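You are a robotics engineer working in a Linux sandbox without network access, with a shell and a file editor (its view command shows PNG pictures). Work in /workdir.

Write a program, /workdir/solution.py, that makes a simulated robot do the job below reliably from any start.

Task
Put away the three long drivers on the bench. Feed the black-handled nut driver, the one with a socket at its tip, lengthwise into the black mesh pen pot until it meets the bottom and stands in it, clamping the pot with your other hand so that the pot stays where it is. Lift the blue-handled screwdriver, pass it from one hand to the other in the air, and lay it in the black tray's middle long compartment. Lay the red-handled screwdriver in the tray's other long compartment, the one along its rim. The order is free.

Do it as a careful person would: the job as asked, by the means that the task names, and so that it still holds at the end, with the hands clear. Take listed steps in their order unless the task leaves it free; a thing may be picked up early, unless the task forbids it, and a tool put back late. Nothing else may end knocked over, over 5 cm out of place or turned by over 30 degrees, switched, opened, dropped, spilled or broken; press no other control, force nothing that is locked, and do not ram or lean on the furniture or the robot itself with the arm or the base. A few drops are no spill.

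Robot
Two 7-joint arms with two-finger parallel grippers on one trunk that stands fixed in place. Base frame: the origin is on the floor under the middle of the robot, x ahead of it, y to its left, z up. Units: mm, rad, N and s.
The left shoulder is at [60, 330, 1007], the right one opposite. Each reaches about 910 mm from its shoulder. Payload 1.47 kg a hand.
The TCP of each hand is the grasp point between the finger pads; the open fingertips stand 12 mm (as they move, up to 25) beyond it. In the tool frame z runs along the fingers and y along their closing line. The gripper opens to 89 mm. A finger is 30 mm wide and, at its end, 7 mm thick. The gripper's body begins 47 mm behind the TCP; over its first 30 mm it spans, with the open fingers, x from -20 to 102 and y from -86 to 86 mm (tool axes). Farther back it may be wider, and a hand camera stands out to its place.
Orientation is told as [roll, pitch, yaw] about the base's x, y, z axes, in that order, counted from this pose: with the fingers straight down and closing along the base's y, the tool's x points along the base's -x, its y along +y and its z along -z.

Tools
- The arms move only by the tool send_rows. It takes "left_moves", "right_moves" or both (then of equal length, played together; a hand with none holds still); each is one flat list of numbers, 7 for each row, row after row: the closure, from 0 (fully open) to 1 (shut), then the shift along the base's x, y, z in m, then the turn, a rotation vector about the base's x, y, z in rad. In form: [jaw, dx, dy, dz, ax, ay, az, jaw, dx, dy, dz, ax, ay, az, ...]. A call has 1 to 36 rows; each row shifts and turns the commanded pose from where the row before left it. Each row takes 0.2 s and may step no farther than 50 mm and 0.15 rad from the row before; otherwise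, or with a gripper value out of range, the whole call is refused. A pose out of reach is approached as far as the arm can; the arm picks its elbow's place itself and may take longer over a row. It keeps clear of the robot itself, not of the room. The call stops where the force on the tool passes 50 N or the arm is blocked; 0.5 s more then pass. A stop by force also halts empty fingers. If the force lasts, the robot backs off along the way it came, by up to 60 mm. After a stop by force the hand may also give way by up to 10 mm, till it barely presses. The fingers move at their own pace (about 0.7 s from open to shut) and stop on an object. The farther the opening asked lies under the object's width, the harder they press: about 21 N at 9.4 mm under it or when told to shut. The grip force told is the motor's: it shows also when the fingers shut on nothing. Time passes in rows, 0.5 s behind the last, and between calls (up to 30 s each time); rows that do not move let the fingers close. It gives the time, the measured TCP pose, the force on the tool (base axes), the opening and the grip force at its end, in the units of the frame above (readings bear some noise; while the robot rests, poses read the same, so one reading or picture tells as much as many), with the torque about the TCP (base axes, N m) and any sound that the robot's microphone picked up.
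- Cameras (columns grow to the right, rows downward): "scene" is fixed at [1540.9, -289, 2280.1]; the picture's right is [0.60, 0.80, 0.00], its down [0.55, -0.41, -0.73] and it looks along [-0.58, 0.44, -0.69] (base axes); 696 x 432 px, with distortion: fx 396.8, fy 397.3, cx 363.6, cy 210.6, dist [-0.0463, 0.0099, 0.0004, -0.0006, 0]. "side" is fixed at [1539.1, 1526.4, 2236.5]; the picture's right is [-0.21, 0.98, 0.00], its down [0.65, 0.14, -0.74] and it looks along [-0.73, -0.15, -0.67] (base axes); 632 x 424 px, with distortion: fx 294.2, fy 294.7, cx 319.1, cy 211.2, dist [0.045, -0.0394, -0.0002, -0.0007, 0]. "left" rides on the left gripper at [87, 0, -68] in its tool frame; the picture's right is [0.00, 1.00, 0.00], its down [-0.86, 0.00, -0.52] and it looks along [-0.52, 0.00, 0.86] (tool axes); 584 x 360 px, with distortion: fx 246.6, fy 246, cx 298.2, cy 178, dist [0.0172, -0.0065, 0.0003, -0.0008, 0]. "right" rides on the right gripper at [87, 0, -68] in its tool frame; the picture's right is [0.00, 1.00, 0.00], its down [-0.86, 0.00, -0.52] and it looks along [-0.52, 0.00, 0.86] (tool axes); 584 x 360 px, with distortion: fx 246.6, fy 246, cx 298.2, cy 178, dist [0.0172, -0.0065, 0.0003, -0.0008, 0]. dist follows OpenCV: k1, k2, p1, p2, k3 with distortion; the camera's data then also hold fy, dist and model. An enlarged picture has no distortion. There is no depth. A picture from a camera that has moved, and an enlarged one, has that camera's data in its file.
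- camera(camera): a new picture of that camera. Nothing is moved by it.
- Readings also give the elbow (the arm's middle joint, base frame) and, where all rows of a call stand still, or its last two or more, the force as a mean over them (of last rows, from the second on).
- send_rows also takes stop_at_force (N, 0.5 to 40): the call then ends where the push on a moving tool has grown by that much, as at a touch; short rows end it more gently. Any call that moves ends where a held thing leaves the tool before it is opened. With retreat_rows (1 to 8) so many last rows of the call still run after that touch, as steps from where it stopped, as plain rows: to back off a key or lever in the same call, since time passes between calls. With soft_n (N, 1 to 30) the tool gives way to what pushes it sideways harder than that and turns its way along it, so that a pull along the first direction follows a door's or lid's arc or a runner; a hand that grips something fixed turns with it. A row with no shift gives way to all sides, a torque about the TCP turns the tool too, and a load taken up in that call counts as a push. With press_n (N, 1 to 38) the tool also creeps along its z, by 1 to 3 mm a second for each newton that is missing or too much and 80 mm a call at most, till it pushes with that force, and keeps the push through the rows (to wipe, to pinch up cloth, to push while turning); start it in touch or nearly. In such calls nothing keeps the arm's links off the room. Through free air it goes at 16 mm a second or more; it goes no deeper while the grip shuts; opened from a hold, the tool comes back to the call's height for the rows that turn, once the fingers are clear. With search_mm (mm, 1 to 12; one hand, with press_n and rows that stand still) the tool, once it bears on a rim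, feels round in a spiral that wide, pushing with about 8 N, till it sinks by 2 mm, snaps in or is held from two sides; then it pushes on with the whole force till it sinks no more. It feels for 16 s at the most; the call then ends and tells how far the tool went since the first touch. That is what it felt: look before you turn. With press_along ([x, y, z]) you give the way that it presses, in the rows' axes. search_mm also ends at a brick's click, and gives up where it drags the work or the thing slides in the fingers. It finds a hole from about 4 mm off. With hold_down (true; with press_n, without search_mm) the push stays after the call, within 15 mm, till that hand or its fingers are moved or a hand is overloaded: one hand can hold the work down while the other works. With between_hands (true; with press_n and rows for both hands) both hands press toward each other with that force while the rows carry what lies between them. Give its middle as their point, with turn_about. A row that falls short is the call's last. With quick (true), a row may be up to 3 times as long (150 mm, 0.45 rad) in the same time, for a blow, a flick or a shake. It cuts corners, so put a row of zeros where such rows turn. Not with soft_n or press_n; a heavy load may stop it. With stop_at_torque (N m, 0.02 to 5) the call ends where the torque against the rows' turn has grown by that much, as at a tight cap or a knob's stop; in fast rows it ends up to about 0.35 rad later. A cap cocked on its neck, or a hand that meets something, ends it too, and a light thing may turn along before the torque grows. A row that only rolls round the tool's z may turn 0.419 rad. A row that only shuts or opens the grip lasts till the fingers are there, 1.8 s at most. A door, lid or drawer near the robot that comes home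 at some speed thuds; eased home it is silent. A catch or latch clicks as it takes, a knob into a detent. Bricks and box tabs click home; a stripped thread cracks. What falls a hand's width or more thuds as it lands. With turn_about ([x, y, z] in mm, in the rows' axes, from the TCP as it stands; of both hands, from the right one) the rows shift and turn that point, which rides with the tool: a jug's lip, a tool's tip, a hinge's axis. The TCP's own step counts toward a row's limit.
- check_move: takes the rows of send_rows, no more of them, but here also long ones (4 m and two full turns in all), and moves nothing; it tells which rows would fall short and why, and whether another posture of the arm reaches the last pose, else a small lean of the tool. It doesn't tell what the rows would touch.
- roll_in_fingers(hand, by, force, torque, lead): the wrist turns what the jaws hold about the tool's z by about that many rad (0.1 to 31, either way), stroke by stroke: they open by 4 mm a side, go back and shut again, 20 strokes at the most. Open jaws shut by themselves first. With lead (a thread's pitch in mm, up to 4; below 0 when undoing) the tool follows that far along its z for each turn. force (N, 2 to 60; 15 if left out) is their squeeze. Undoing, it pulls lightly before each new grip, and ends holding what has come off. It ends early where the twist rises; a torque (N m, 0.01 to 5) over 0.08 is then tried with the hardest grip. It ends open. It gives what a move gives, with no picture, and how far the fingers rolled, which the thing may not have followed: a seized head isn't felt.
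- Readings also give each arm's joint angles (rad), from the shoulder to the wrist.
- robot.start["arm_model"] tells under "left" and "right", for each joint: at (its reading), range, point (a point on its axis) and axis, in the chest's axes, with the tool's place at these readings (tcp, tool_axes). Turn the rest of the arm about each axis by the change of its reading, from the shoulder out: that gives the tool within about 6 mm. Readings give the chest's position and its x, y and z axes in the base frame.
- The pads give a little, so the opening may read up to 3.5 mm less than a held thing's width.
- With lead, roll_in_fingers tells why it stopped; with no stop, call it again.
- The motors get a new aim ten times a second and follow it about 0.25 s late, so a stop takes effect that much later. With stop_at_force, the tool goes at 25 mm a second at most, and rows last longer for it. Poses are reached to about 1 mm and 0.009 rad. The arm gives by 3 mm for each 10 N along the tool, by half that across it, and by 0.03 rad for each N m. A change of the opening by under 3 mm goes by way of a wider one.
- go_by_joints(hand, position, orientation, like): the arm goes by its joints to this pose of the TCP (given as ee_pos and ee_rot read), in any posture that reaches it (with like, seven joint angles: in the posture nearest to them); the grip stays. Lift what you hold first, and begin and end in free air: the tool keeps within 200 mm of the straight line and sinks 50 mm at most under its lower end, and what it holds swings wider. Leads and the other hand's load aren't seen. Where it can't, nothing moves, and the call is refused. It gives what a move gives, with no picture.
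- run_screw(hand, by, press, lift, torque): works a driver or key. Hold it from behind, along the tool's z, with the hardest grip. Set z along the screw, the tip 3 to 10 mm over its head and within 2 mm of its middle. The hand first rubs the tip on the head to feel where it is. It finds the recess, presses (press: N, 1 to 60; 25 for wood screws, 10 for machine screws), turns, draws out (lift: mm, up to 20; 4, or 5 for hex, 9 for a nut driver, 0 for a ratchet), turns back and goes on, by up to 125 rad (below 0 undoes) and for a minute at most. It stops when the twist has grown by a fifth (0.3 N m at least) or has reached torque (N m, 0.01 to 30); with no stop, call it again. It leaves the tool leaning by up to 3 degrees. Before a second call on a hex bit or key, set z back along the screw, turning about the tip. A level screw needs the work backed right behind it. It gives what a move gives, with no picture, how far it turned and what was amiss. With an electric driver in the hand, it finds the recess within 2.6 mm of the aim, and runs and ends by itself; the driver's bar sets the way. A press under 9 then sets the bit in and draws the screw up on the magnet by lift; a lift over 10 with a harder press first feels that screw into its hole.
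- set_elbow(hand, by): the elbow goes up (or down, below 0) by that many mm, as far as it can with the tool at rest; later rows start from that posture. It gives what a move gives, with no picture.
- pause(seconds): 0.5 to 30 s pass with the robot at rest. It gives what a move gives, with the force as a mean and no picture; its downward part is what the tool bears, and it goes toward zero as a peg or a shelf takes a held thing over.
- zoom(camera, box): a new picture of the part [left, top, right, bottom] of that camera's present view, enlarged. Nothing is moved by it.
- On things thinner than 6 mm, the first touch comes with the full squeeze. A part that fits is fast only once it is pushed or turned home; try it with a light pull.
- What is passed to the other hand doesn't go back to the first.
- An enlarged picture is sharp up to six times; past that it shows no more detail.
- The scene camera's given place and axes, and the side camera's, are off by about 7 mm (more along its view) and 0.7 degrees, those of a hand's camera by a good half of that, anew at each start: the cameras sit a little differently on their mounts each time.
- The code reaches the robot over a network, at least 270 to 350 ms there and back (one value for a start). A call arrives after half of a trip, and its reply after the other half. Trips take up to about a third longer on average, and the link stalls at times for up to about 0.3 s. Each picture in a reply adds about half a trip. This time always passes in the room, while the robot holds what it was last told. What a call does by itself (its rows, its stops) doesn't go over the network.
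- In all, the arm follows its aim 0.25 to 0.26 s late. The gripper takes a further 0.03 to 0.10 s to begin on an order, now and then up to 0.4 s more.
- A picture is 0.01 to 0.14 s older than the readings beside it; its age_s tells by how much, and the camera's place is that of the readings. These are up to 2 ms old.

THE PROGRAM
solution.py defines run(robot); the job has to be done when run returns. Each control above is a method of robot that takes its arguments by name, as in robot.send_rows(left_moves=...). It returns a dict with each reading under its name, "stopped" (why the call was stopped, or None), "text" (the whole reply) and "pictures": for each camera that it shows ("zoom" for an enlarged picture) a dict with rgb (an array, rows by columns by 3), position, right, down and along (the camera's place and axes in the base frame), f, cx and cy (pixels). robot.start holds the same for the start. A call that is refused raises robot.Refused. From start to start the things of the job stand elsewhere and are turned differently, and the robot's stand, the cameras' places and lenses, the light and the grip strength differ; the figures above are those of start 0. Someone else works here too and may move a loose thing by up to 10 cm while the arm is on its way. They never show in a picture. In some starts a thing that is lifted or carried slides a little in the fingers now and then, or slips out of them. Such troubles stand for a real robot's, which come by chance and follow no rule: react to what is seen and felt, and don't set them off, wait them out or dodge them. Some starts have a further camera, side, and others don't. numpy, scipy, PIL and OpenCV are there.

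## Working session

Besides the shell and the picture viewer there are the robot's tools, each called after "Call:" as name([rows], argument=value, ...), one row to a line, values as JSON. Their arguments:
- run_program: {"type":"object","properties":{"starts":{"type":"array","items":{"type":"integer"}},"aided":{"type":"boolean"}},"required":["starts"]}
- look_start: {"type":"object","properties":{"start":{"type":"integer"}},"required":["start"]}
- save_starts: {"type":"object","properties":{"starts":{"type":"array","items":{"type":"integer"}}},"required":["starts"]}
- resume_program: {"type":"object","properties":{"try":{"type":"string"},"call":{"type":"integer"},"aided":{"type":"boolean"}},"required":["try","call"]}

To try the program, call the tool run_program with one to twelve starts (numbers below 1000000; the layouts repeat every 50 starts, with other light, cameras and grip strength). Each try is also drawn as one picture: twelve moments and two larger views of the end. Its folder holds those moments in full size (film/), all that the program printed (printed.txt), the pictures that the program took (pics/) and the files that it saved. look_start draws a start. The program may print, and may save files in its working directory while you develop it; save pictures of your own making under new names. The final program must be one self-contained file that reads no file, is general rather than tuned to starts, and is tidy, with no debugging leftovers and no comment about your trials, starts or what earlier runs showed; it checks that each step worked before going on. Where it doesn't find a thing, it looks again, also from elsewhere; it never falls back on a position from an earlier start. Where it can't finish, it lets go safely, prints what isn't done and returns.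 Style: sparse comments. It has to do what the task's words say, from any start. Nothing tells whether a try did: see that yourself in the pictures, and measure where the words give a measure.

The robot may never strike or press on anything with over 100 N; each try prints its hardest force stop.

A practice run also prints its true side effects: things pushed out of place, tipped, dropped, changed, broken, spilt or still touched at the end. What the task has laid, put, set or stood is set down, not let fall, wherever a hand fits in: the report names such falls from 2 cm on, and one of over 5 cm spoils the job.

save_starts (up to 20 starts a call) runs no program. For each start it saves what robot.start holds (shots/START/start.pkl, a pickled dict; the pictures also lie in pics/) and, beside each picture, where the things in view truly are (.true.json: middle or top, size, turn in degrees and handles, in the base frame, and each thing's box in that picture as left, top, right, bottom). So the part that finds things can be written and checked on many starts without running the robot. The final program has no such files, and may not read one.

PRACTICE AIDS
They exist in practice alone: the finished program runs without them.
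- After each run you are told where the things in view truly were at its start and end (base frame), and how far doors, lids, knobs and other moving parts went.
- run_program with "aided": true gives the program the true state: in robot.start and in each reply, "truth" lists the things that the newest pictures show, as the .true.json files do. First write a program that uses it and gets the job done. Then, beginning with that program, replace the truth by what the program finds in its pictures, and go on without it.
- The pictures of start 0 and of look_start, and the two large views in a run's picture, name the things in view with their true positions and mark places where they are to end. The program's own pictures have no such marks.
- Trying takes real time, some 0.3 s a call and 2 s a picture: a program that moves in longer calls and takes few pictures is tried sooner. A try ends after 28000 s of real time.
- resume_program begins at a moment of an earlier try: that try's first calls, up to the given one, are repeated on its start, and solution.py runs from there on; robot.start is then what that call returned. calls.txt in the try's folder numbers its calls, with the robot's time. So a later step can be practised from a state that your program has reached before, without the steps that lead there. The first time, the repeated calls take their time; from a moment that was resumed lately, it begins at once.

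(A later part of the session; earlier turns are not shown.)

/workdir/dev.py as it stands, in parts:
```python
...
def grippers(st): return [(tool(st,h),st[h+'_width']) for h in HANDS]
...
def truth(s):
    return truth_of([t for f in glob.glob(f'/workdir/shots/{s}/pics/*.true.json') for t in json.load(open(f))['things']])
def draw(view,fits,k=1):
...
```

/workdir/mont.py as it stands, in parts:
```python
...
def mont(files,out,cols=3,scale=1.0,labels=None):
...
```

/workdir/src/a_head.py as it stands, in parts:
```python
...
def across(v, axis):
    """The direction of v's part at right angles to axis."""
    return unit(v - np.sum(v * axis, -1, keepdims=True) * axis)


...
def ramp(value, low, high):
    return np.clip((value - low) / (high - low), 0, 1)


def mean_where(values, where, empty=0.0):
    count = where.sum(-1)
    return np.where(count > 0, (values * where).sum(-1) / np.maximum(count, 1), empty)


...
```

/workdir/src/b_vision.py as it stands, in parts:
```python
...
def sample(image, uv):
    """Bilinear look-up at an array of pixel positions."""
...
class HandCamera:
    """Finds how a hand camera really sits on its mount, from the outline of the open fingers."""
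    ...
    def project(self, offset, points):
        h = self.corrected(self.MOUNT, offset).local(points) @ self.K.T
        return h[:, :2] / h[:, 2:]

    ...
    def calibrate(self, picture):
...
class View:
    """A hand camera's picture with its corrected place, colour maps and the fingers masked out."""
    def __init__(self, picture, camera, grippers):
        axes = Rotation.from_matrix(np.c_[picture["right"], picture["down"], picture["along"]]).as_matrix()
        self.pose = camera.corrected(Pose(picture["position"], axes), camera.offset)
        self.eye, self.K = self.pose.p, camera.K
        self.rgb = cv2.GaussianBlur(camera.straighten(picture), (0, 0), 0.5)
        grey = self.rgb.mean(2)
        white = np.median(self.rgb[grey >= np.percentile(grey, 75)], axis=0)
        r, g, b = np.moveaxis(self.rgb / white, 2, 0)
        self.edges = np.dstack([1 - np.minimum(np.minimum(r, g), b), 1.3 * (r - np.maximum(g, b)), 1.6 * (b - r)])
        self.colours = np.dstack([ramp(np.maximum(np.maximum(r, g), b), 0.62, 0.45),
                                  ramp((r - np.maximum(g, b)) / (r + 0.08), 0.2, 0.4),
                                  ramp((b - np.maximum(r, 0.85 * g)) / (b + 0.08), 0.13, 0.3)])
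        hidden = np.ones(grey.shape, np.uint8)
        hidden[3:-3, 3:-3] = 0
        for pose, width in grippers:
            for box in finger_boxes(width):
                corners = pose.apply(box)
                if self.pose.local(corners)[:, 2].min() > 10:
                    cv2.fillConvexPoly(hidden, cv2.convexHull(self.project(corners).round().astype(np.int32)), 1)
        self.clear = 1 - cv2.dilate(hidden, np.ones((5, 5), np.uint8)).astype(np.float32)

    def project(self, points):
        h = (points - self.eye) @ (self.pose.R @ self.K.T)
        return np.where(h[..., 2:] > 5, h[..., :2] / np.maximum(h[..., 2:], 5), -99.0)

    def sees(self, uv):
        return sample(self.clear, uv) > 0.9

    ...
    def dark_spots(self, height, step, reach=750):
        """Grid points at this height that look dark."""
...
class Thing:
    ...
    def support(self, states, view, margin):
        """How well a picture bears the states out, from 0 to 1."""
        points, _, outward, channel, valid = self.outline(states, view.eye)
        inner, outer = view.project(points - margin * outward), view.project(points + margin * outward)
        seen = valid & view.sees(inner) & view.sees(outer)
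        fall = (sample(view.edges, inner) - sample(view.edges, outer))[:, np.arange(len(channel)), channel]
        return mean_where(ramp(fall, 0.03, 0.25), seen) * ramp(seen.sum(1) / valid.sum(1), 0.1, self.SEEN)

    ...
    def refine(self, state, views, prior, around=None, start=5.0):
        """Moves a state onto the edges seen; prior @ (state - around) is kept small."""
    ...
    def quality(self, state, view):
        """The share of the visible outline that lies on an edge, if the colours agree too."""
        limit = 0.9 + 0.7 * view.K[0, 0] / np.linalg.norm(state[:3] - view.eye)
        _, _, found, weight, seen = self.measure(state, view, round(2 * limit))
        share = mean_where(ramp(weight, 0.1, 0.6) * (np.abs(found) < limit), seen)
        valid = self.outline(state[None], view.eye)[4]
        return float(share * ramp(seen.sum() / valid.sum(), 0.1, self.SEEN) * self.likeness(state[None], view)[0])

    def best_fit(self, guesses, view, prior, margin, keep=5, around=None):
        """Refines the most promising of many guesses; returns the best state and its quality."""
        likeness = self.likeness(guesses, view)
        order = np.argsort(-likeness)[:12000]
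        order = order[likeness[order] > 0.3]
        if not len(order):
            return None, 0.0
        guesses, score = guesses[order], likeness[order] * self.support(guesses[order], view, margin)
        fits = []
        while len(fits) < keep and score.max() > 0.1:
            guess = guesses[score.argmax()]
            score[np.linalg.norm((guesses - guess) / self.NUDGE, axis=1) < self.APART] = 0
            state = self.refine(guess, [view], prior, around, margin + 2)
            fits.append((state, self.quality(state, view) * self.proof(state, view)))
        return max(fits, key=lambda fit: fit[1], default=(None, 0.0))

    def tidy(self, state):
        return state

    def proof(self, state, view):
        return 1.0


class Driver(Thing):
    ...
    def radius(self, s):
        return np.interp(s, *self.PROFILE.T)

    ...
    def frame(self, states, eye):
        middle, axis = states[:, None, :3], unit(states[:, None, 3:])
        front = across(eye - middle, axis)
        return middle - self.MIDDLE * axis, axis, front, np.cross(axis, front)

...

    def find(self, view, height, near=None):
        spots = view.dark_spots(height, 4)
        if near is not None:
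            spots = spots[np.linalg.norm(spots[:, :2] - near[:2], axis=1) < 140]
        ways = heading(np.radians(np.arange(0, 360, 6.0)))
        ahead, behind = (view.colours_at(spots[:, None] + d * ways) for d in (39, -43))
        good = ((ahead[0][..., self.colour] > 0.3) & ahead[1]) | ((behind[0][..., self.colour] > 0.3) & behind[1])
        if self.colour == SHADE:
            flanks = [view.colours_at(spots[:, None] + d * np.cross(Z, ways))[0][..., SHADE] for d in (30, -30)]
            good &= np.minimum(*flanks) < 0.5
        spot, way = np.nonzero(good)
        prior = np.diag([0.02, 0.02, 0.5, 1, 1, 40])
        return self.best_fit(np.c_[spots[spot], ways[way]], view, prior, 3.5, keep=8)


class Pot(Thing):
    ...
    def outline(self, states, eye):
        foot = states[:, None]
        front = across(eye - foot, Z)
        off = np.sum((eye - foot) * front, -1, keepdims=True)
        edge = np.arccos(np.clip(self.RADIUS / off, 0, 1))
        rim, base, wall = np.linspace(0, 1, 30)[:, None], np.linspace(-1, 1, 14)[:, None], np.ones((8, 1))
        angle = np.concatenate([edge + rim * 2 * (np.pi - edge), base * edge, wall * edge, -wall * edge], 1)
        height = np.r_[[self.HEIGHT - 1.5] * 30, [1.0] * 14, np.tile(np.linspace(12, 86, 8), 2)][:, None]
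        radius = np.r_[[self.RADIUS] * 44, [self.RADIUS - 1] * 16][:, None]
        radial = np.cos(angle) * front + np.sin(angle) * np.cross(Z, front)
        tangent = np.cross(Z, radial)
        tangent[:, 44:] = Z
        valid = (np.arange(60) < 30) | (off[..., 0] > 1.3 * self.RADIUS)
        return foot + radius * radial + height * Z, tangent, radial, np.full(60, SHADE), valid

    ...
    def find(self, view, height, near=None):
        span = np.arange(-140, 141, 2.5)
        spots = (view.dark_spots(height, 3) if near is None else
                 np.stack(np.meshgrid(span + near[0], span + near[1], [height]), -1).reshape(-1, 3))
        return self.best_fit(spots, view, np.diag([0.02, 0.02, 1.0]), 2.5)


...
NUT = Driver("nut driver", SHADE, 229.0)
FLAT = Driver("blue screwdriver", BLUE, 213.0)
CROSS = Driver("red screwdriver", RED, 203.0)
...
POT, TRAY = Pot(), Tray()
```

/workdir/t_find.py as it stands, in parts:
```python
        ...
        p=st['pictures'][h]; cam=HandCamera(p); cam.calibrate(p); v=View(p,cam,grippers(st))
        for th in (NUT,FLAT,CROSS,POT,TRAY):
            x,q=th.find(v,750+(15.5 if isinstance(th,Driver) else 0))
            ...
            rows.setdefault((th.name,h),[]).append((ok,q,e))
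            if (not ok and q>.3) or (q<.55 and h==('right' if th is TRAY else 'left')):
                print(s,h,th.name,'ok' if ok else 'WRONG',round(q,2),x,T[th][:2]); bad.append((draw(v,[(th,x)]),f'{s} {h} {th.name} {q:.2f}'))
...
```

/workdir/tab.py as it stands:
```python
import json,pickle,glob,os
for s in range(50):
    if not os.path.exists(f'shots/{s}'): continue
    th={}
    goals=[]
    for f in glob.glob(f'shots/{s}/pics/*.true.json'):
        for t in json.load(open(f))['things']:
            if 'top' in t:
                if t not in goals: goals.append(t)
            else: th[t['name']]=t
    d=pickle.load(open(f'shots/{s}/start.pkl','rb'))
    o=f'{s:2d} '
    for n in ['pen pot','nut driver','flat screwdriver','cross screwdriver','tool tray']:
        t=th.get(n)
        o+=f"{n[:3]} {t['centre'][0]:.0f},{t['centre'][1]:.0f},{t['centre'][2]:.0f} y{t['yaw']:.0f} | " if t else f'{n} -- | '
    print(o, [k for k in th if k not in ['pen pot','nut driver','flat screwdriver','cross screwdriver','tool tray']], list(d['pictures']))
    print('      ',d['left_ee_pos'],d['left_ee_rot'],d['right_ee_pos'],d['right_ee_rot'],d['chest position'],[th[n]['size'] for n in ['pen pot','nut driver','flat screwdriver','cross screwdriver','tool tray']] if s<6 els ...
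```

View /workdir/v/a.png

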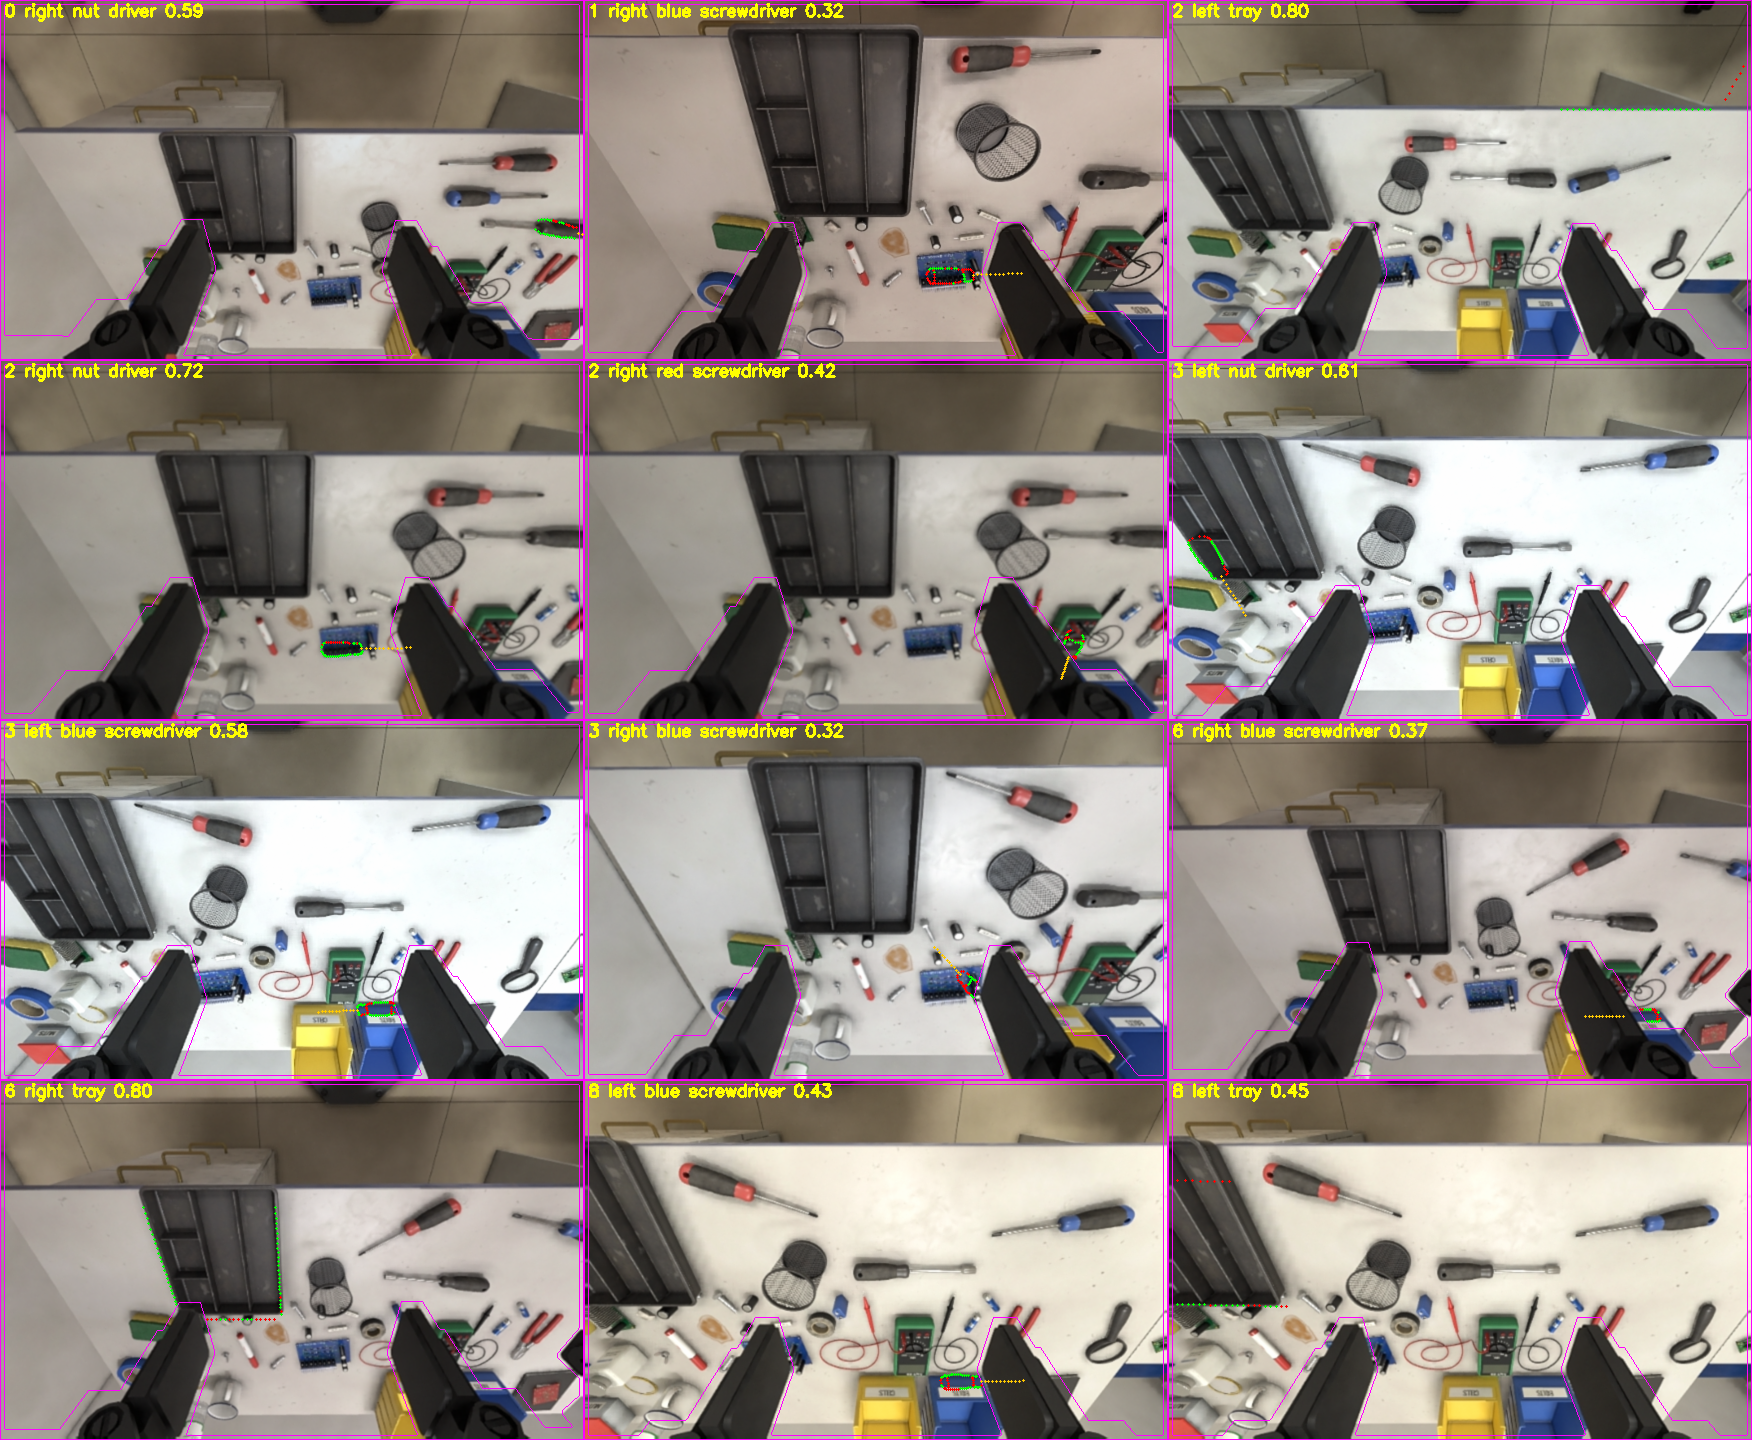

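```bash
cd /workdir; python tab.py | cut -c1-200 | head -55; cat mont.py; python -c "
import json;d=json.load(open('shots/0/pics/000_scene.true.json'));
for t in d['things']: print(t)
print([k for k in d])"
```

```text
 0 pen 610,-15,799 y78 | nut 633,333,765 y-93 | fla 550,220,765 y90 | cro 470,179,765 y-87 | too 550,-320,767 y0 |  ['instrument stand'] ['scene', 'right', 'left', 'side']
       [375.6, 111.3, 1119.1] [0.0, 0.0, 0.0] [340.6, -193.4, 1110.7] [0.0, 0.0, 0.0] [-0.1, -0.0, 1007.0] [[80.0, 80.0, 98.0], [229.0, 34.0, 30.0], [214.0, 34.0, 31.0], [204.0, 34.0, 31.0], [300.0, 2
 1 pen 443,-91,799 y-69 | nut 530,220,765 y90 | fla 391,326,765 y-38 | cro 336,-55,765 y93 | too 450,-320,767 y0 |  ['instrument stand', 'bolt', 'wide capacitor', 'tall capacitor', 'block battery', 'w
       [380.4, 93.2, 1108.1] [0.0, 0.0, 0.0] [393.0, -244.3, 1064.6] [0.0, 0.0, 0.0] [0.2, -0.1, 1006.9] [[80.0, 80.0, 98.0], [229.0, 34.0, 30.0], [214.0, 34.0, 31.0], [204.0, 34.0, 31.0], [300.0, 240
 2 pen 555,-4,799 y170 | nut 563,199,765 y-91 | fla 547,448,765 y109 | cro 480,100,765 y90 | too 550,-320,767 y0 |  ['instrument stand', 'bolt'] ['scene', 'right', 'left', 'side']
       [371.5, 123.9, 1152.4] [0.0, 0.0, 0.0] [404.7, -224.6, 1095.2] [0.0, 0.0, 0.0] [0.1, 0.0, 1006.8] [[80.0, 80.0, 98.0], [229.0, 34.0, 30.0], [214.0, 34.0, 31.0], [204.0, 34.0, 31.0], [300.0, 240
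 3 pen 528,-32,799 y29 | nut 580,220,765 y90 | fla 401,423,765 y-81 | cro 400,-69,765 y-106 | too 500,-320,767 y0 |  ['instrument stand', 'bolt', 'wide capacitor', 'tall capacitor', 'worn eraser', 'sp
       [374.9, 113.4, 1134.6] [0.0, 0.0, 0.0] [431.4, -255.8, 1088.3] [0.0, 0.0, 0.0] [0.0, -0.1, 1007.2] [[80.0, 80.0, 98.0], [229.0, 34.0, 30.0], [214.0, 34.0, 31.0], [204.0, 34.0, 31.0], [300.0, 24
 4 pen 521,-28,799 y71 | nut 580,220,765 y90 | fla 445,360,765 y-155 | cro 398,99,765 y81 | too 500,-320,767 y0 |  ['instrument stand', 'bolt', 'wide capacitor', 'tall capacitor', 'block battery', 'wo
       [372.0, 122.3, 1080.3] [0.0, 0.0, 0.0] [422.2, -274.1, 1072.7] [0.0, 0.0, 0.0] [0.0, 0.0, 1007.0] [[80.0, 80.0, 98.0], [229.0, 34.0, 30.0], [214.0, 34.0, 31.0], [204.0, 34.0, 31.0], [300.0, 240
 5 pen 559,-18,799 y6 | nut 580,220,765 y90 | fla 500,220,765 y90 | cro 402,18,765 y-75 | too 500,-320,767 y0 |  ['instrument stand', 'block battery', 'red test prod', '10 ohm cement resistor', 'black
       [437.9, 150.2, 1064.2] [0.0, 0.0, 0.0] [380.6, -262.5, 1102.1] [0.0, 0.0, 0.0] [0.0, -0.0, 1006.9] [[80.0, 80.0, 98.0], [229.0, 34.0, 30.0], [214.0, 34.0, 31.0], [204.0, 34.0, 31.0], [300.0, 24
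 6 pen 554,-153,799 y93 | nut 569,91,765 y-95 | fla 441,304,765 y-103 | cro 448,-4,765 y-55 | too 500,-370,767 y0 |  ['instrument stand', 'block battery'] ['scene', 'right', 'left', 'side']
       [389.4, 40.6, 1092.0] [0.0, 0.0, 0.0] [327.4, -215.1, 1136.4] [0.0, 0.0, 0.0] [-0.1, 0.1, 1007.1]  [[500.0, -366.0, 754.0], [500.0, -293.0, 754.0]]
 7 pen 506,-73,799 y-155 | nut 567,297,765 y103 | fla 485,110,765 y-89 | cro 389,71,765 y82 | too 500,-320,767 y0 |  ['instrument stand', 'bolt', 'tall capacitor', 'wide capacitor', '10 ohm cement res
       [375.6, 110.8, 1165.2] [0.0, 0.0, 0.0] [412.5, -210.1, 1060.4] [0.0, 0.0, 0.0] [0.1, -0.1, 1007.0]  [[500.0, -316.0, 754.0], [500.0, -243.0, 754.0]]
 8 pen 562,64,799 y80 | nut 580,270,765 y90 | fla 488,506,765 y-78 | cro 436,6,765 y69 | too 500,-270,767 y0 |  ['instrument stand', 'block battery', 'red test prod'] ['scene', 'right', 'left', 'side'
       [411.9, 211.0, 1087.4] [0.0, -0.002, 0.0] [367.3, -136.3, 1105.4] [0.0, 0.0, 0.0] [-0.1, 0.1, 1007.0]  [[500.0, -266.0, 754.0], [500.0, -193.0, 754.0]]
 9 pen 512,48,799 y-7 | nut 472,318,765 y3 | fla 450,475,765 y-170 | cro 406,121,765 y105 | too 500,-270,767 y0 |  ['instrument stand'] ['scene', 'right', 'left', 'side']
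       [404.6, 224.5, 1134.7] [0.0, -0.002, 0.0] [358.7, -157.3, 1136.3] [0.0, 0.0, 0.0] [-0.0, 0.1, 1007.1]  [[500.0, -266.0, 754.0], [500.0, -193.0, 754.0]]
10 pen 528,16,799 y-104 | nut 578,289,765 y-78 | fla 416,327,765 y-65 | cro 431,61,765 y-99 | tool tray -- |  ['instrument stand', 'block battery'] ['scene', 'right', 'left', 'side']
       [379.5, 96.1, 1112.7] [0.0, 0.0, 0.0] [355.9, -163.3, 1167.0] [0.0, 0.0, 0.0] [-0.0, -0.2, 1007.1]  [[500.0, -316.0, 754.0], [500.0, -243.0, 754.0]]
11 pen 479,29,799 y65 | nut 530,220,765 y90 | fla 335,342,765 y92 | cro 392,0,765 y91 | too 450,-320,767 y0 |  ['instrument stand', 'bolt', 'wide capacitor', 'tall capacitor', 'worn eraser', 'slim cap
       [379.1, 98.2, 1141.0] [0.0, 0.0, 0.0] [397.2, -237.4, 1067.6] [0.0, 0.0, 0.0] [0.1, -0.1, 1007.1]  [[450.0, -316.0, 754.0], [450.0, -243.0, 754.0]]
12 pen 512,-90,799 y10 | nut 580,170,765 y90 | fla 465,385,765 y-152 | cro 409,114,765 y88 | too 500,-370,767 y0 |  ['instrument stand', 'block battery', 'red test prod', '10 ohm cement resistor'] ['s
       [386.8, 61.1, 1067.7] [0.0, 0.0, 0.0] [361.3, -289.1, 1131.4] [0.0, 0.0, 0.0] [0.0, -0.1, 1007.0]  [[500.0, -366.0, 754.0], [500.0, -293.0, 754.0]]
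13 pen 548,-130,799 y70 | nut 594,118,765 y89 | fla 443,226,765 y17 | cro 387,-88,765 y-90 | too 500,-370,767 y0 |  ['instrument stand', 'bolt', 'wide capacitor', 'spare rectifier board', 'worn eraser
       [319.4, 25.6, 1168.9] [0.0, 0.0, 0.0] [416.6, -404.7, 1060.7] [0.0, 0.0, 0.0] [0.1, -0.1, 1007.0]  [[500.0, -366.0, 754.0], [500.0, -293.0, 754.0]]
14 pen 512,-40,799 y50 | nut 580,270,765 y90 | fla 397,361,765 y80 | cro 397,12,765 y-81 | too 500,-270,767 y0 |  ['instrument stand', 'bolt', 'wide capacitor', 'worn eraser', 'block battery', 'spare 
       [375.4, 112.0, 1078.8] [0.0, 0.0, 0.0] [426.0, -245.2, 1067.4] [0.0, 0.0, 0.0] [0.0, -0.0, 1007.1]  [[500.0, -266.0, 754.0], [500.0, -193.0, 754.0]]
15 pen 546,66,799 y-62 | nut 580,270,765 y90 | fla 498,346,765 y-98 | cro 392,168,765 y-85 | too 500,-270,767 y0 |  ['instrument stand'] ['scene', 'right', 'left', 'side']
       [342.9, 189.3, 1154.6] [0.0, 0.0, 0.0] [366.2, -138.9, 1123.0] [0.0, 0.0, 0.0] [-0.1, -0.1, 1007.0]  [[500.0, -266.0, 754.0], [500.0, -193.0, 754.0]]
16 pen 543,-23,799 y-84 | nut 580,270,765 y90 | fla 493,499,765 y26 | cro 407,61,765 y79 | too 500,-270,767 y0 |  ['instrument stand', 'bolt', 'wide capacitor', 'tall capacitor', 'worn eraser'] ['scen
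       [364.0, 144.4, 1134.8] [0.0, 0.0, 0.0] [411.6, -211.0, 1083.9] [0.0, 0.0, 0.0] [0.0, 0.0, 1007.0]  [[500.0, -266.0, 754.0], [500.0, -193.0, 754.0]]
17 pen 425,-123,799 y79 | nut 580,190,765 y-80 | fla 511,116,765 y90 | cro 408,38,765 y71 | too 500,-370,767 y0 |  ['instrument stand', 'block battery', 'red test prod'] ['scene', 'right', 'left', 'si
       [380.6, 91.8, 1069.3] [0.0, 0.0, 0.0] [373.0, -274.1, 1116.4] [0.0, 0.0, 0.0] [0.0, 0.1, 1006.8]  [[500.0, -366.0, 754.0], [500.0, -293.0, 754.0]]
18 pen 505,-151,799 y89 | nut 530,170,765 y90 | fla 449,83,765 y-93 | cro 380,50,765 y90 | too 450,-370,767 y0 |  ['instrument stand', 'block battery', '10 ohm cement resistor', 'red test prod', 'insu
       [462.3, 21.4, 1087.8] [0.0, 0.0, 0.0] [318.4, -228.1, 1139.3] [0.0, 0.0, 0.0] [0.0, -0.0, 1007.0]  [[450.0, -366.0, 754.0], [450.0, -293.0, 754.0]]
19 pen 596,-5,799 y-143 | nut 594,215,765 y66 | fla 544,394,765 y-5 | cro 457,134,765 y-78 | too 550,-320,767 y0 |  ['instrument stand', 'block battery', 'bolt', 'tall capacitor', 'red test prod', 'wi
       [434.5, 159.1, 1061.8] [0.0, 0.0, 0.0] [414.8, -205.8, 1067.9] [0.0, 0.0, 0.0] [0.2, -0.0, 1006.9]  [[550.0, -316.0, 754.0], [550.0, -243.0, 754.0]]
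20 pen 527,-116,799 y78 | nut 580,170,765 y90 | fla 507,379,765 y7 | cro 417,98,765 y-107 | too 500,-370,767 y0 |  ['instrument stand', 'tall capacitor', 'bolt', 'block battery', 'wide capacitor', '10
       [388.4, 49.5, 1081.9] [0.0, 0.0, 0.0] [404.3, -224.9, 1077.7] [0.0, 0.0, 0.0] [0.1, -0.0, 1007.1]  [[500.0, -366.0, 754.0], [500.0, -293.0, 754.0]]
21 pen 628,-81,799 y70 | nut 630,170,765 y90 | fla 568,272,765 y-88 | cro 504,65,765 y85 | too 550,-370,767 y0 |  ['instrument stand'] ['scene', 'right', 'left', 'side']
       [383.2, 80.3, 1125.6] [0.0, 0.0, 0.0] [376.5, -268.6, 1112.7] [0.002, -0.002, 0.002] [0.0, 0.0, 1007.1]  [[550.0, -366.0, 754.0], [550.0, -293.0, 754.0]]
22 pen 454,-116,799 y-105 | nut 580,220,765 y90 | fla 511,202,765 y99 | cro 405,182,765 y-110 | too 500,-320,767 y0 |  ['instrument stand', 'block battery', '10 ohm cement resistor', 'red test prod'] 
       [382.6, 83.8, 1067.4] [0.0, 0.0, 0.0] [354.0, -167.7, 1113.0] [0.0, 0.0, 0.0] [0.0, -0.1, 1006.7]  [[500.0, -316.0, 754.0], [500.0, -243.0, 754.0]]
23 pen 471,-78,799 y132 | nut 630,220,765 y90 | fla 539,324,765 y-69 | cro 488,44,765 y-176 | too 550,-320,767 y0 |  ['instrument stand'] ['scene', 'right', 'left', 'side']
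       [382.9, 82.3, 1133.9] [0.0, 0.0, 0.0] [381.1, -262.2, 1095.8] [0.0, 0.0, 0.0] [-0.1, 0.1, 1007.1]  [[550.0, -316.0, 754.0], [550.0, -243.0, 754.0]]
24 pen 491,-140,799 y-62 | nut 597,155,765 y91 | fla 436,344,765 y-145 | cro 385,-57,765 y-94 | too 500,-370,767 y0 |  ['instrument stand', 'bolt', 'wide capacitor', 'tall capacitor', 'worn eraser', '
       [381.7, 87.3, 1137.7] [0.0, 0.0, 0.0] [419.0, -330.9, 1072.4] [0.0, 0.0, 0.0] [-0.1, -0.0, 1007.0]  [[500.0, -366.0, 754.0], [500.0, -293.0, 754.0]]
25 pen 500,-27,799 y-98 | nut 571,269,765 y-78 | fla 473,284,765 y95 | cro 396,75,765 y97 | too 500,-320,767 y0 |  ['instrument stand', 'block battery'] ['scene', 'right', 'left', 'side']
       [380.3, 93.1, 1077.8] [0.0, 0.0, 0.0] [342.0, -190.3, 1157.6] [0.0, 0.0, 0.0] [-0.0, -0.1, 1006.9]  [[500.0, -316.0, 754.0], [500.0, -243.0, 754.0]]
26 pen 602,-123,799 y-130 | nut 606,66,765 y-77 | fla 545,384,765 y-72 | cro 462,9,765 y-77 | too 550,-370,767 y0 |  ['instrument stand'] ['scene', 'right', 'left', 'side']
       [319.3, 26.6, 1148.6] [-0.002, 0.0, 0.0] [372.8, -274.2, 1134.2] [0.0, 0.0, 0.0] [-0.0, 0.0, 1007.0]  [[550.0, -366.0, 754.0], [550.0, -293.0, 754.0]]
27 pen 605,-156,799 y31 | nut 630,170,765 y90 | fla 545,341,765 y106 | cro 551,19,765 y0 | too 550,-370,767 y0 |  ['instrument stand'] ['scene', 'right', 'left', 'side']
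import sys,cv2,numpy as np
def mont(files,out,cols=3,scale=1.0,labels=None):
    ims=[cv2.imread(f) if isinstance(f,str) else f for f in files]
    h=max(i.shape[0] for i in ims);w=max(i.shape[1] for i in ims)
    rows=(len(ims)+cols-1)//cols
    M=np.zeros((rows*h,cols*w,3),np.uint8)
    for k,i in enumerate(ims):
        i=i.copy()
        if labels: cv2.putText(i,str(labels[k]),(4,16),0,0.55,(0,255,255),2)
        M[k//cols*h:k//cols*h+i.shape[0],k%cols*w:k%cols*w+i.shape[1]]=i
    if scale!=1: M=cv2.resize(M,None,fx=scale,fy=scale,interpolation=cv2.INTER_AREA if scale<1 else cv2.INTER_CUBIC)
    cv2.imwrite(out,M)
if __name__=='__main__':
    mont(sys.argv[3:],sys.argv[1],int(sys.argv[2]),labels=[f.split('/')[-1] for f in sys.argv[3:]])
{'name': 'pen pot', 'centre': [610.0, -15.0, 799.0], 'size': [80.0, 80.0, 98.0], 'yaw': 78.0, 'tilt': 0, 'foot_top_z': [750.0, 848.0], 'box': [275, 300, 297, 329]}
{'name': 'nut driver', 'centre': [633.0, 333.0, 765.0], 'size': [229.0, 34.0, 30.0], 'yaw': -93.0, 'tilt': 0, 'foot_top_z': [750.0, 780.0], 'handles': [[637.0, 401.0, 765.0]], 'box': [334, 269, 377, 296]}
{'name': 'instrument stand', 'centre': [124.0, 2170.0, 1025.0], 'size': [550.0, 360.0, 550.0], 'yaw': 0.0, 'tilt': 0, 'foot_top_z': [750.0, 1300.0], 'box': [471, 38, 580, 140]}
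{'name': 'flat screwdriver', 'centre': [550.0, 220.0, 765.0], 'size': [214.0, 34.0, 31.0], 'yaw': 90.0, 'tilt': 0, 'foot_top_z': [750.0, 781.0], 'handles': [[550.0, 160.0, 765.0]], 'box': [304, 273, 344, 297]}
{'name': 'tool tray', 'top': [550.0, -316.0, 754.0], 'size': [272.0, 67.0], 'yaw': 0.0}
{'name': 'cross screwdriver', 'centre': [470.0, 179.0, 765.0], 'size': [204.0, 34.0, 31.0], 'yaw': -87.0, 'tilt': 0, 'foot_top_z': [750.0, 781.0], 'handles': [[467.0, 235.0, 765.0]], 'box': [290, 263, 328, 289]}
{'name': 'tool tray', 'top': [550.0, -243.0, 754.0], 'size': [272.0, 58.0], 'yaw': 0.0}
{'name': 'tool tray', 'centre': [550.0, -320.0, 767.0], 'size': [300.0, 240.0, 35.0], 'yaw': 0.0, 'tilt': 0, 'foot_top_z': [750.0, 785.0], 'box': [173, 306, 256, 392]}
['time_s', 'things']
```

```bash
cd /workdir; python - <<'E'
import re
s=open('src/b_vision.py').read()
s=s.replace('''        self.colours = np.dstack([ramp(np.maximum(np.maximum(r, g), b), 0.62, 0.45),
''','''        self.light = np.maximum(np.maximum(r, g), b)
        self.grey = ramp((self.light - np.minimum(np.minimum(r, g), b)) / (self.light + 0.08), 0.42, 0.24)
        self.colours = np.dstack([ramp(self.light, 0.62, 0.45) * self.grey,
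''')
s=s.replace('''        likeness = self.likeness(guesses, view)
        order = np.argsort(-likeness)[:12000]
        order = order[likeness[order] > 0.3]
        if not len(order):
            return None, 0.0
        guesses, score = guesses[order], likeness[order] * self.support(guesses[order], view, margin)
        fits = []
''','''        score = np.zeros(len(guesses))
        for first in range(0, len(guesses), 5000):
            likeness = self.likeness(guesses[first:first + 5000], view)
            likely = np.flatnonzero(likeness > 0.3)
            if len(likely):
                score[first + likely] = likeness[likely] * self.support(guesses[first + likely], view, margin)
        fits = []
''')
s=s.replace("while len(fits) < keep and score.max() > 0.1:","while len(fits) < keep and score.max(initial=0) > 0.1:")
s=s.replace("fits.append((state, self.quality(state, view) * self.proof(state, view)))","fits.append((state, self.belief(state, view)))")
s=s.replace('''    def tidy(self, state):
        return state

    def proof(self, state, view):
        return 1.0
''','''    def belief(self, state, view):
        return self.quality(state, view)

    def tidy(self, state):
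        return state
''')
a=s.index('    def proof(self, state, view):\n        """Whether a shaft'); b=s.index('    def find(self, view, height, near=None):\n        spots = view.dark_spots(height, 4)')
s=s[:a]+'''    def belief(self, state, view):
        """The handle's quality, lowered if no shaft sticks out of it or if it lies among clutter."""
        end, axis, _, side = (v[0] for v in self.frame(state[None], view.eye))
        s = np.linspace(self.HANDLE + 8, self.length - 30, 16)[:, None]
        uv = view.project(end + s * axis + np.linspace(-9, 9, 25)[:, None, None] * side)
        seen = view.sees(uv).all(0)
        shaft = 0.6
        if seen.sum() >= 3:
            profile = np.median(np.log(sample(view.light, uv[:, seen]) + 0.05), axis=1)
            shaft = ramp(np.ptp(profile - np.linspace(profile[0], profile[-1], len(profile))), 0.04, 0.16)
        s = np.linspace(-12, self.length, 30)[:, None]
        uv = view.project(end + s * axis + np.array([-1, 1])[:, None, None] * (self.radius(s) + 11) * side)
        light, seen = np.log(sample(view.light, uv) + 0.05).ravel(), view.sees(uv).ravel()
        even = np.abs(light - np.median(light[seen] if seen.any() else light)) < 0.3
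        plain = ramp(mean_where(even * sample(view.grey, uv).ravel(), seen), 0.5, 0.85)
        return self.quality(state, view) * (0.5 + 0.5 * shaft) * (0.65 + 0.35 * plain)

'''+s[b:]
s=s.replace("edge = np.arccos(np.clip(self.RADIUS / off, 0, 1))","edge = np.arccos(self.RADIUS / np.maximum(off, self.RADIUS))")
s=s.replace("front = across(eye - foot, Z)\n        off = np.sum((eye - foot) * front","front = across(eye - foot + 1e-3, Z)\n        off = np.sum((eye - foot) * front")
open('src/b_vision.py','w').write(s)
t=open('t_find.py').read()
t=t.replace("for th in (NUT,FLAT,CROSS,POT,TRAY):","for th in eval(sys.argv[3]):")
t=t.replace("if (not ok and q>.3)","if (not ok and q>.45)")
open('t_find.py','w').write(t)
E
python t_find.py 0 50 DRIVERS
```

```text
8 left blue screwdriver WRONG 0.38 [849.16   8.07 765.61  -0.66   0.75  -0.  ] [476.56 559.8 ]
11 left blue screwdriver ok 0.4 [329.03 284.81 765.32   0.11   0.99  -0.  ] [336.92 287.03]
18 left blue screwdriver ok 0.24 [446.16 137.08 765.14   0.07  -1.    -0.01] [451.88 137.92]
19 left blue screwdriver ok 0.45 [487.03 392.34 765.47   1.    -0.    -0.02] [489.21 398.79]
27 left blue screwdriver ok 0.33 [550.71 284.25 765.49  -0.08   1.     0.  ] [560.16 288.13]
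31 left blue screwdriver ok 0.3 [359.42 338.87 765.73  -0.43  -0.9   -0.02] [365.24 334.13]
38 left blue screwdriver WRONG 0.25 [336.   350.79 765.06  -0.64  -0.77   0.01] [340.49 356.78]
39 left blue screwdriver WRONG 0.17 [782.71 -67.23 765.41   0.01  -1.     0.  ] [350. 444.]
41 left blue screwdriver WRONG 0.24 [ 876.95 -650.99  765.3    -0.43   -0.9     0.  ] [348.87 372.04]
42 left blue screwdriver WRONG 0.29 [515.74 417.06 765.65   0.2    0.98   0.01] [517.7  412.59]
43 left blue screwdriver WRONG 0.22 [ 832.83 -107.72  765.42    0.35   -0.94    0.  ] [434.   349.09]
47 left blue screwdriver ok 0.45 [391.99 481.45 764.64   1.    -0.1   -0.01] [394.01 484.49]
('blue screwdriver', 'left') 38 / 50 mean [ 1.19  0.06  0.23 -0.01 -1.15] sd [1.3  1.3  0.5  1.1  0.68] q [0.24 0.45 0.89] wrongq 0.38
('red screwdriver', 'left') 50 / 50 mean [-1.74 -0.18 -0.36 -0.3  -0.29] sd [1.21 1.03 0.65 0.99 0.66] q [0.73 0.84 0.91] wrongq 0
('nut driver', 'left') 50 / 50 mean [-0.21  0.86  1.41  0.7  -0.1 ] sd [1.06 2.13 0.28 1.07 0.36] q [0.68 0.79 0.89] wrongq 0
('blue screwdriver', 'right') 21 / 50 mean [ 1.19 -0.14  0.43  0.24 -1.52] sd [2.07 1.38 0.34 1.85 1.39] q [0.34 0.66 0.82] wrongq 0.28
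('red screwdriver', 'right') 46 / 50 mean [-1.05 -0.18  0.04 -0.69 -0.36] sd [1.99 1.32 0.65 1.22 1.06] q [0.35 0.65 0.87] wrongq 0.24
('nut driver', 'right') 48 / 50 mean [-1.84  0.42  0.84  0.66 -0.22] sd [2.49 1.64 0.23 0.98 0.73] q [0.62 0.78 0.98] wrongq 0.37
161.75601196289062
```

View /workdir/v/a.png

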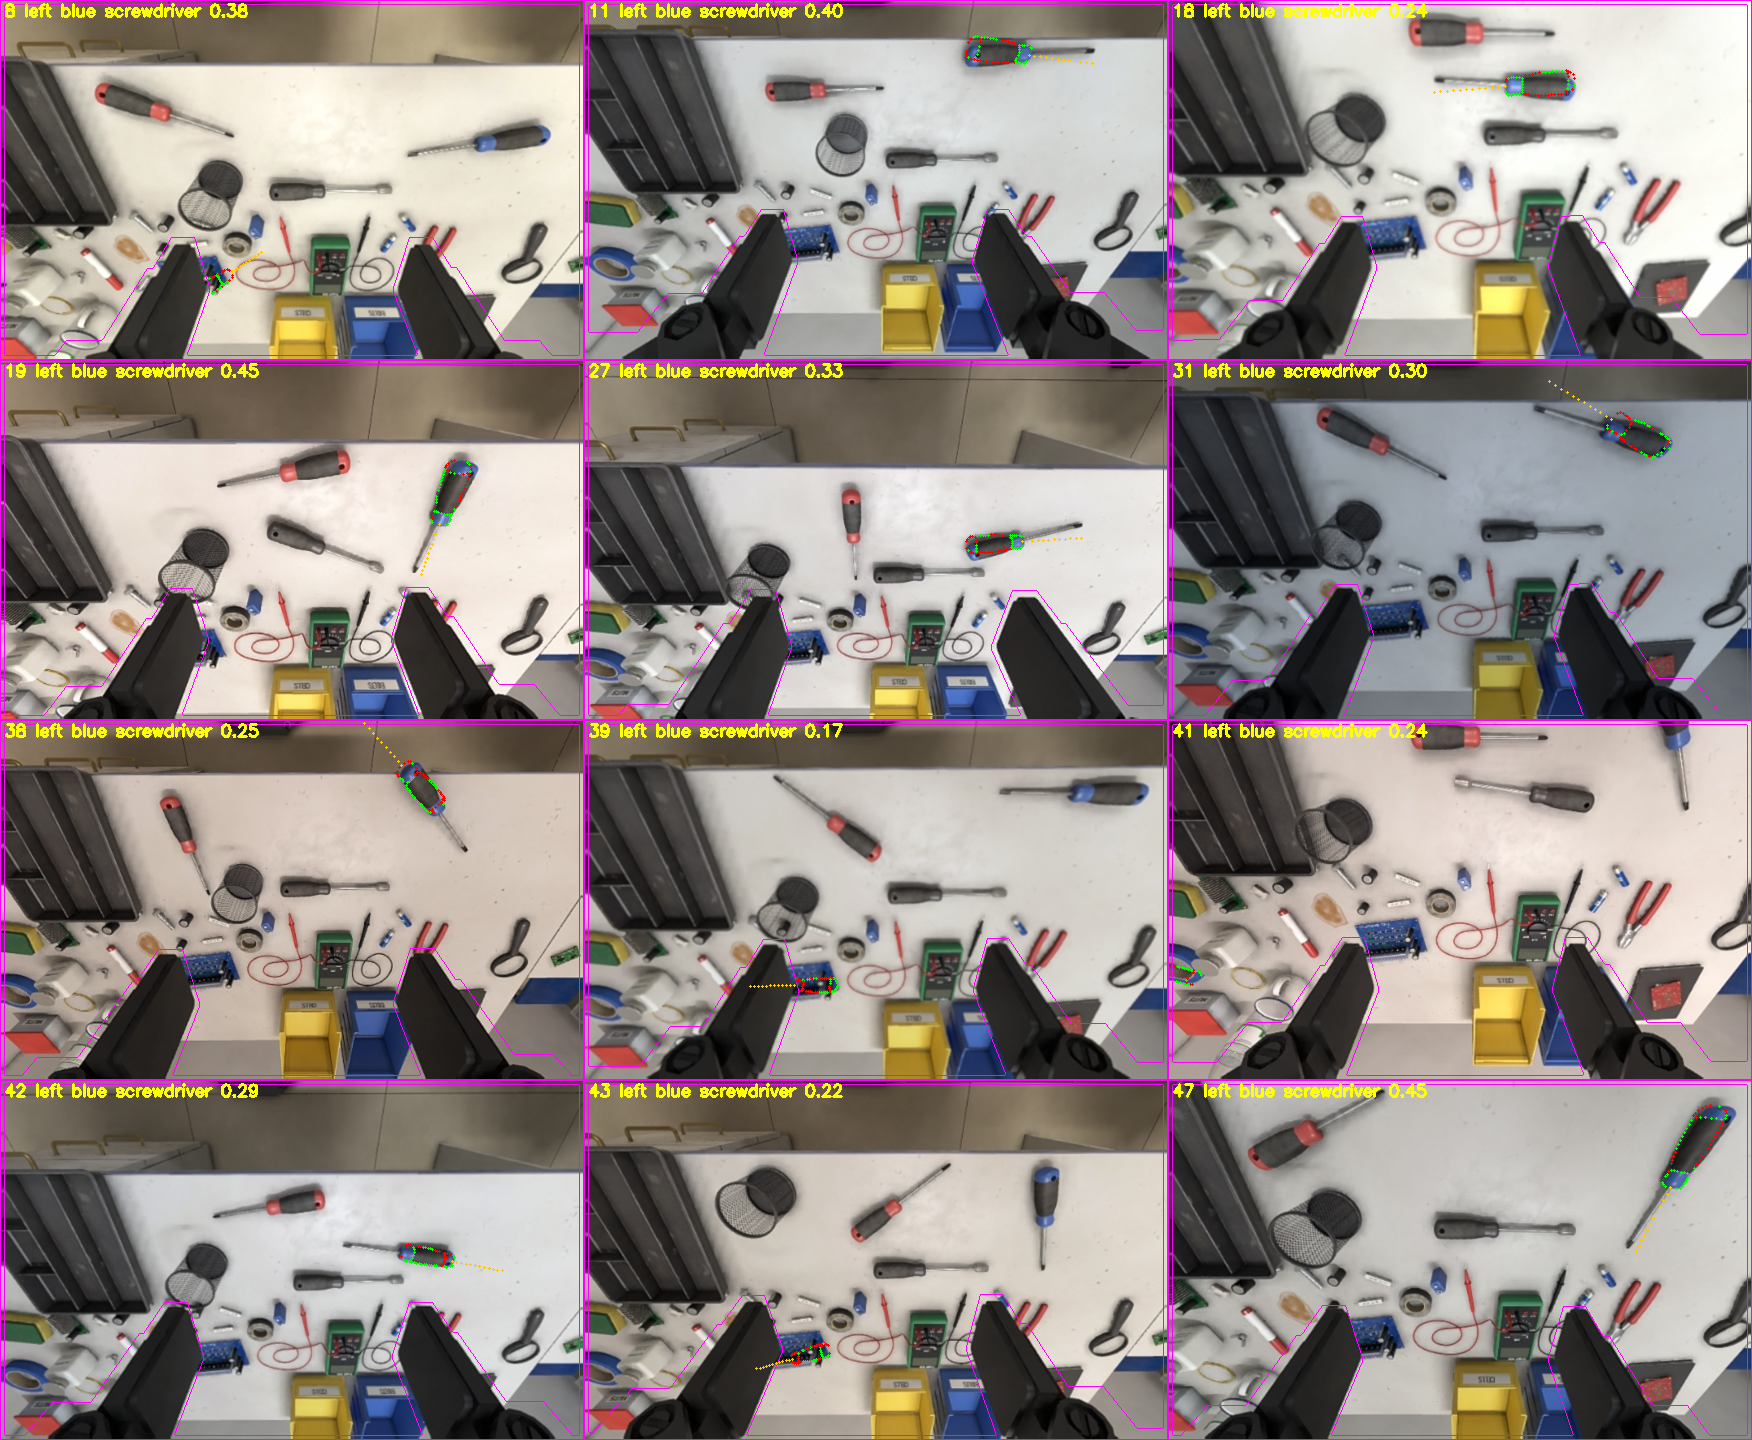

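```bash
cd /workdir; cat > t_col.py <<'E'
from dev import *
crops=[];lab=[]
for s in (8,11,18,19,27,31,38,39,41,42,43,47,0,1,2,5):
    st=pickle.load(open(f'shots/{s}/start.pkl','rb')); T=truth(s)
    p=st['pictures']['left']; cam=HandCamera(p); cam.calibrate(p); v=View(p,cam,grippers(st))
    x=T[FLAT]; uv=v.project(x[:3]); 
    x2=FLAT.refine(x,[v],np.diag([0.02, 0.02, 0.5, 1, 1, 40]),start=3)
    print(s,uv,'q',round(FLAT.quality(x2,v),2),'like',FLAT.likeness(x2[None],v),'bel',round(FLAT.belief(x2,v),2),x2-x)
    M=np.array([[4,0,200-4*uv[0]],[0,4,150-4*uv[1]]])
    crops.append(cv2.warpAffine(draw(v,[]),M,(400,300),flags=cv2.INTER_CUBIC)); lab.append(s)
mont(crops,'v/b.png',4,labels=lab)
E
python t_col.py
```

```text
8 [509.89 138.35] q 0.0 like [0.] bel 0.0 [-4.18 -2.7  -0.05 -1.2   0.85  0.01]
11 [413.93  56.33] q 0.25 like [0.78] bel 0.25 [-2.3  -0.48 -1.31 -0.15 -0.02 -0.13]
18 [370.92  87.77] q 0.85 like [1.] bel 0.85 [-0.66 -0.31  0.16 -0.03  0.   -0.04]
19 [452.39 135.45] q 0.36 like [0.99] bel 0.14 [-0.95 -2.08  0.17 -1.96  0.33 -0.09]
27 [410.26 186.94] q 0.26 like [0.78] bel 0.11 [-0.51  0.01 -0.62 -0.3  -0.15 -0.07]
31 [465.31  79.24] q 0.19 like [0.78] bel 0.15 [-3.22  2.78  0.09 -0.24  0.1  -0.  ]
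38 [423.53  70.43] q 0.92 like [1.] bel 0.92 [ 0.14 -0.21 -0.19  0.02 -0.02 -0.07]
39 [522.14  73.32] q 0.08 like [0.53] bel 0.08 [-1.21 -4.38 -0.04 -0.33  0.06  0.  ]
41 [506.09 -10.93] q 0.7 like [0.9] bel 0.7 [ 1.56 -1.32 -0.23 -0.01  0.01 -0.  ]
42 [424.44 176.9 ] q 0.1 like [0.63] bel 0.04 [-3.1  -1.34  0.59 -0.4   0.14 -0.08]
43 [461.05 118.21] q 0.83 like [1.] bel 0.83 [ 0.08  0.81 -0.46 -0.01  0.02 -0.02]
47 [524.54  71.09] q 0.2 like [0.78] bel 0.1 [-1.84  0.81  0.5   0.01  0.3  -0.02]
0 [325.89 182.88] q 0.98 like [1.] bel 0.98 [-0.66  0.87 -0.78 -0.02 -0.   -0.  ]
1 [471.81  67.81] q 0.85 like [1.] bel 0.85 [-0.83 -0.47 -0.08 -0.01 -0.02 -0.04]
2 [424.61 180.86] q 0.95 like [1.] bel 0.92 [-1.6   0.09 -0.54 -0.01 -0.   -0.02]
5 [305.64 137.36] q 0.98 like [1.] bel 0.98 [ 0.41  1.59 -0.78 -0.01 -0.   -0.01]
```

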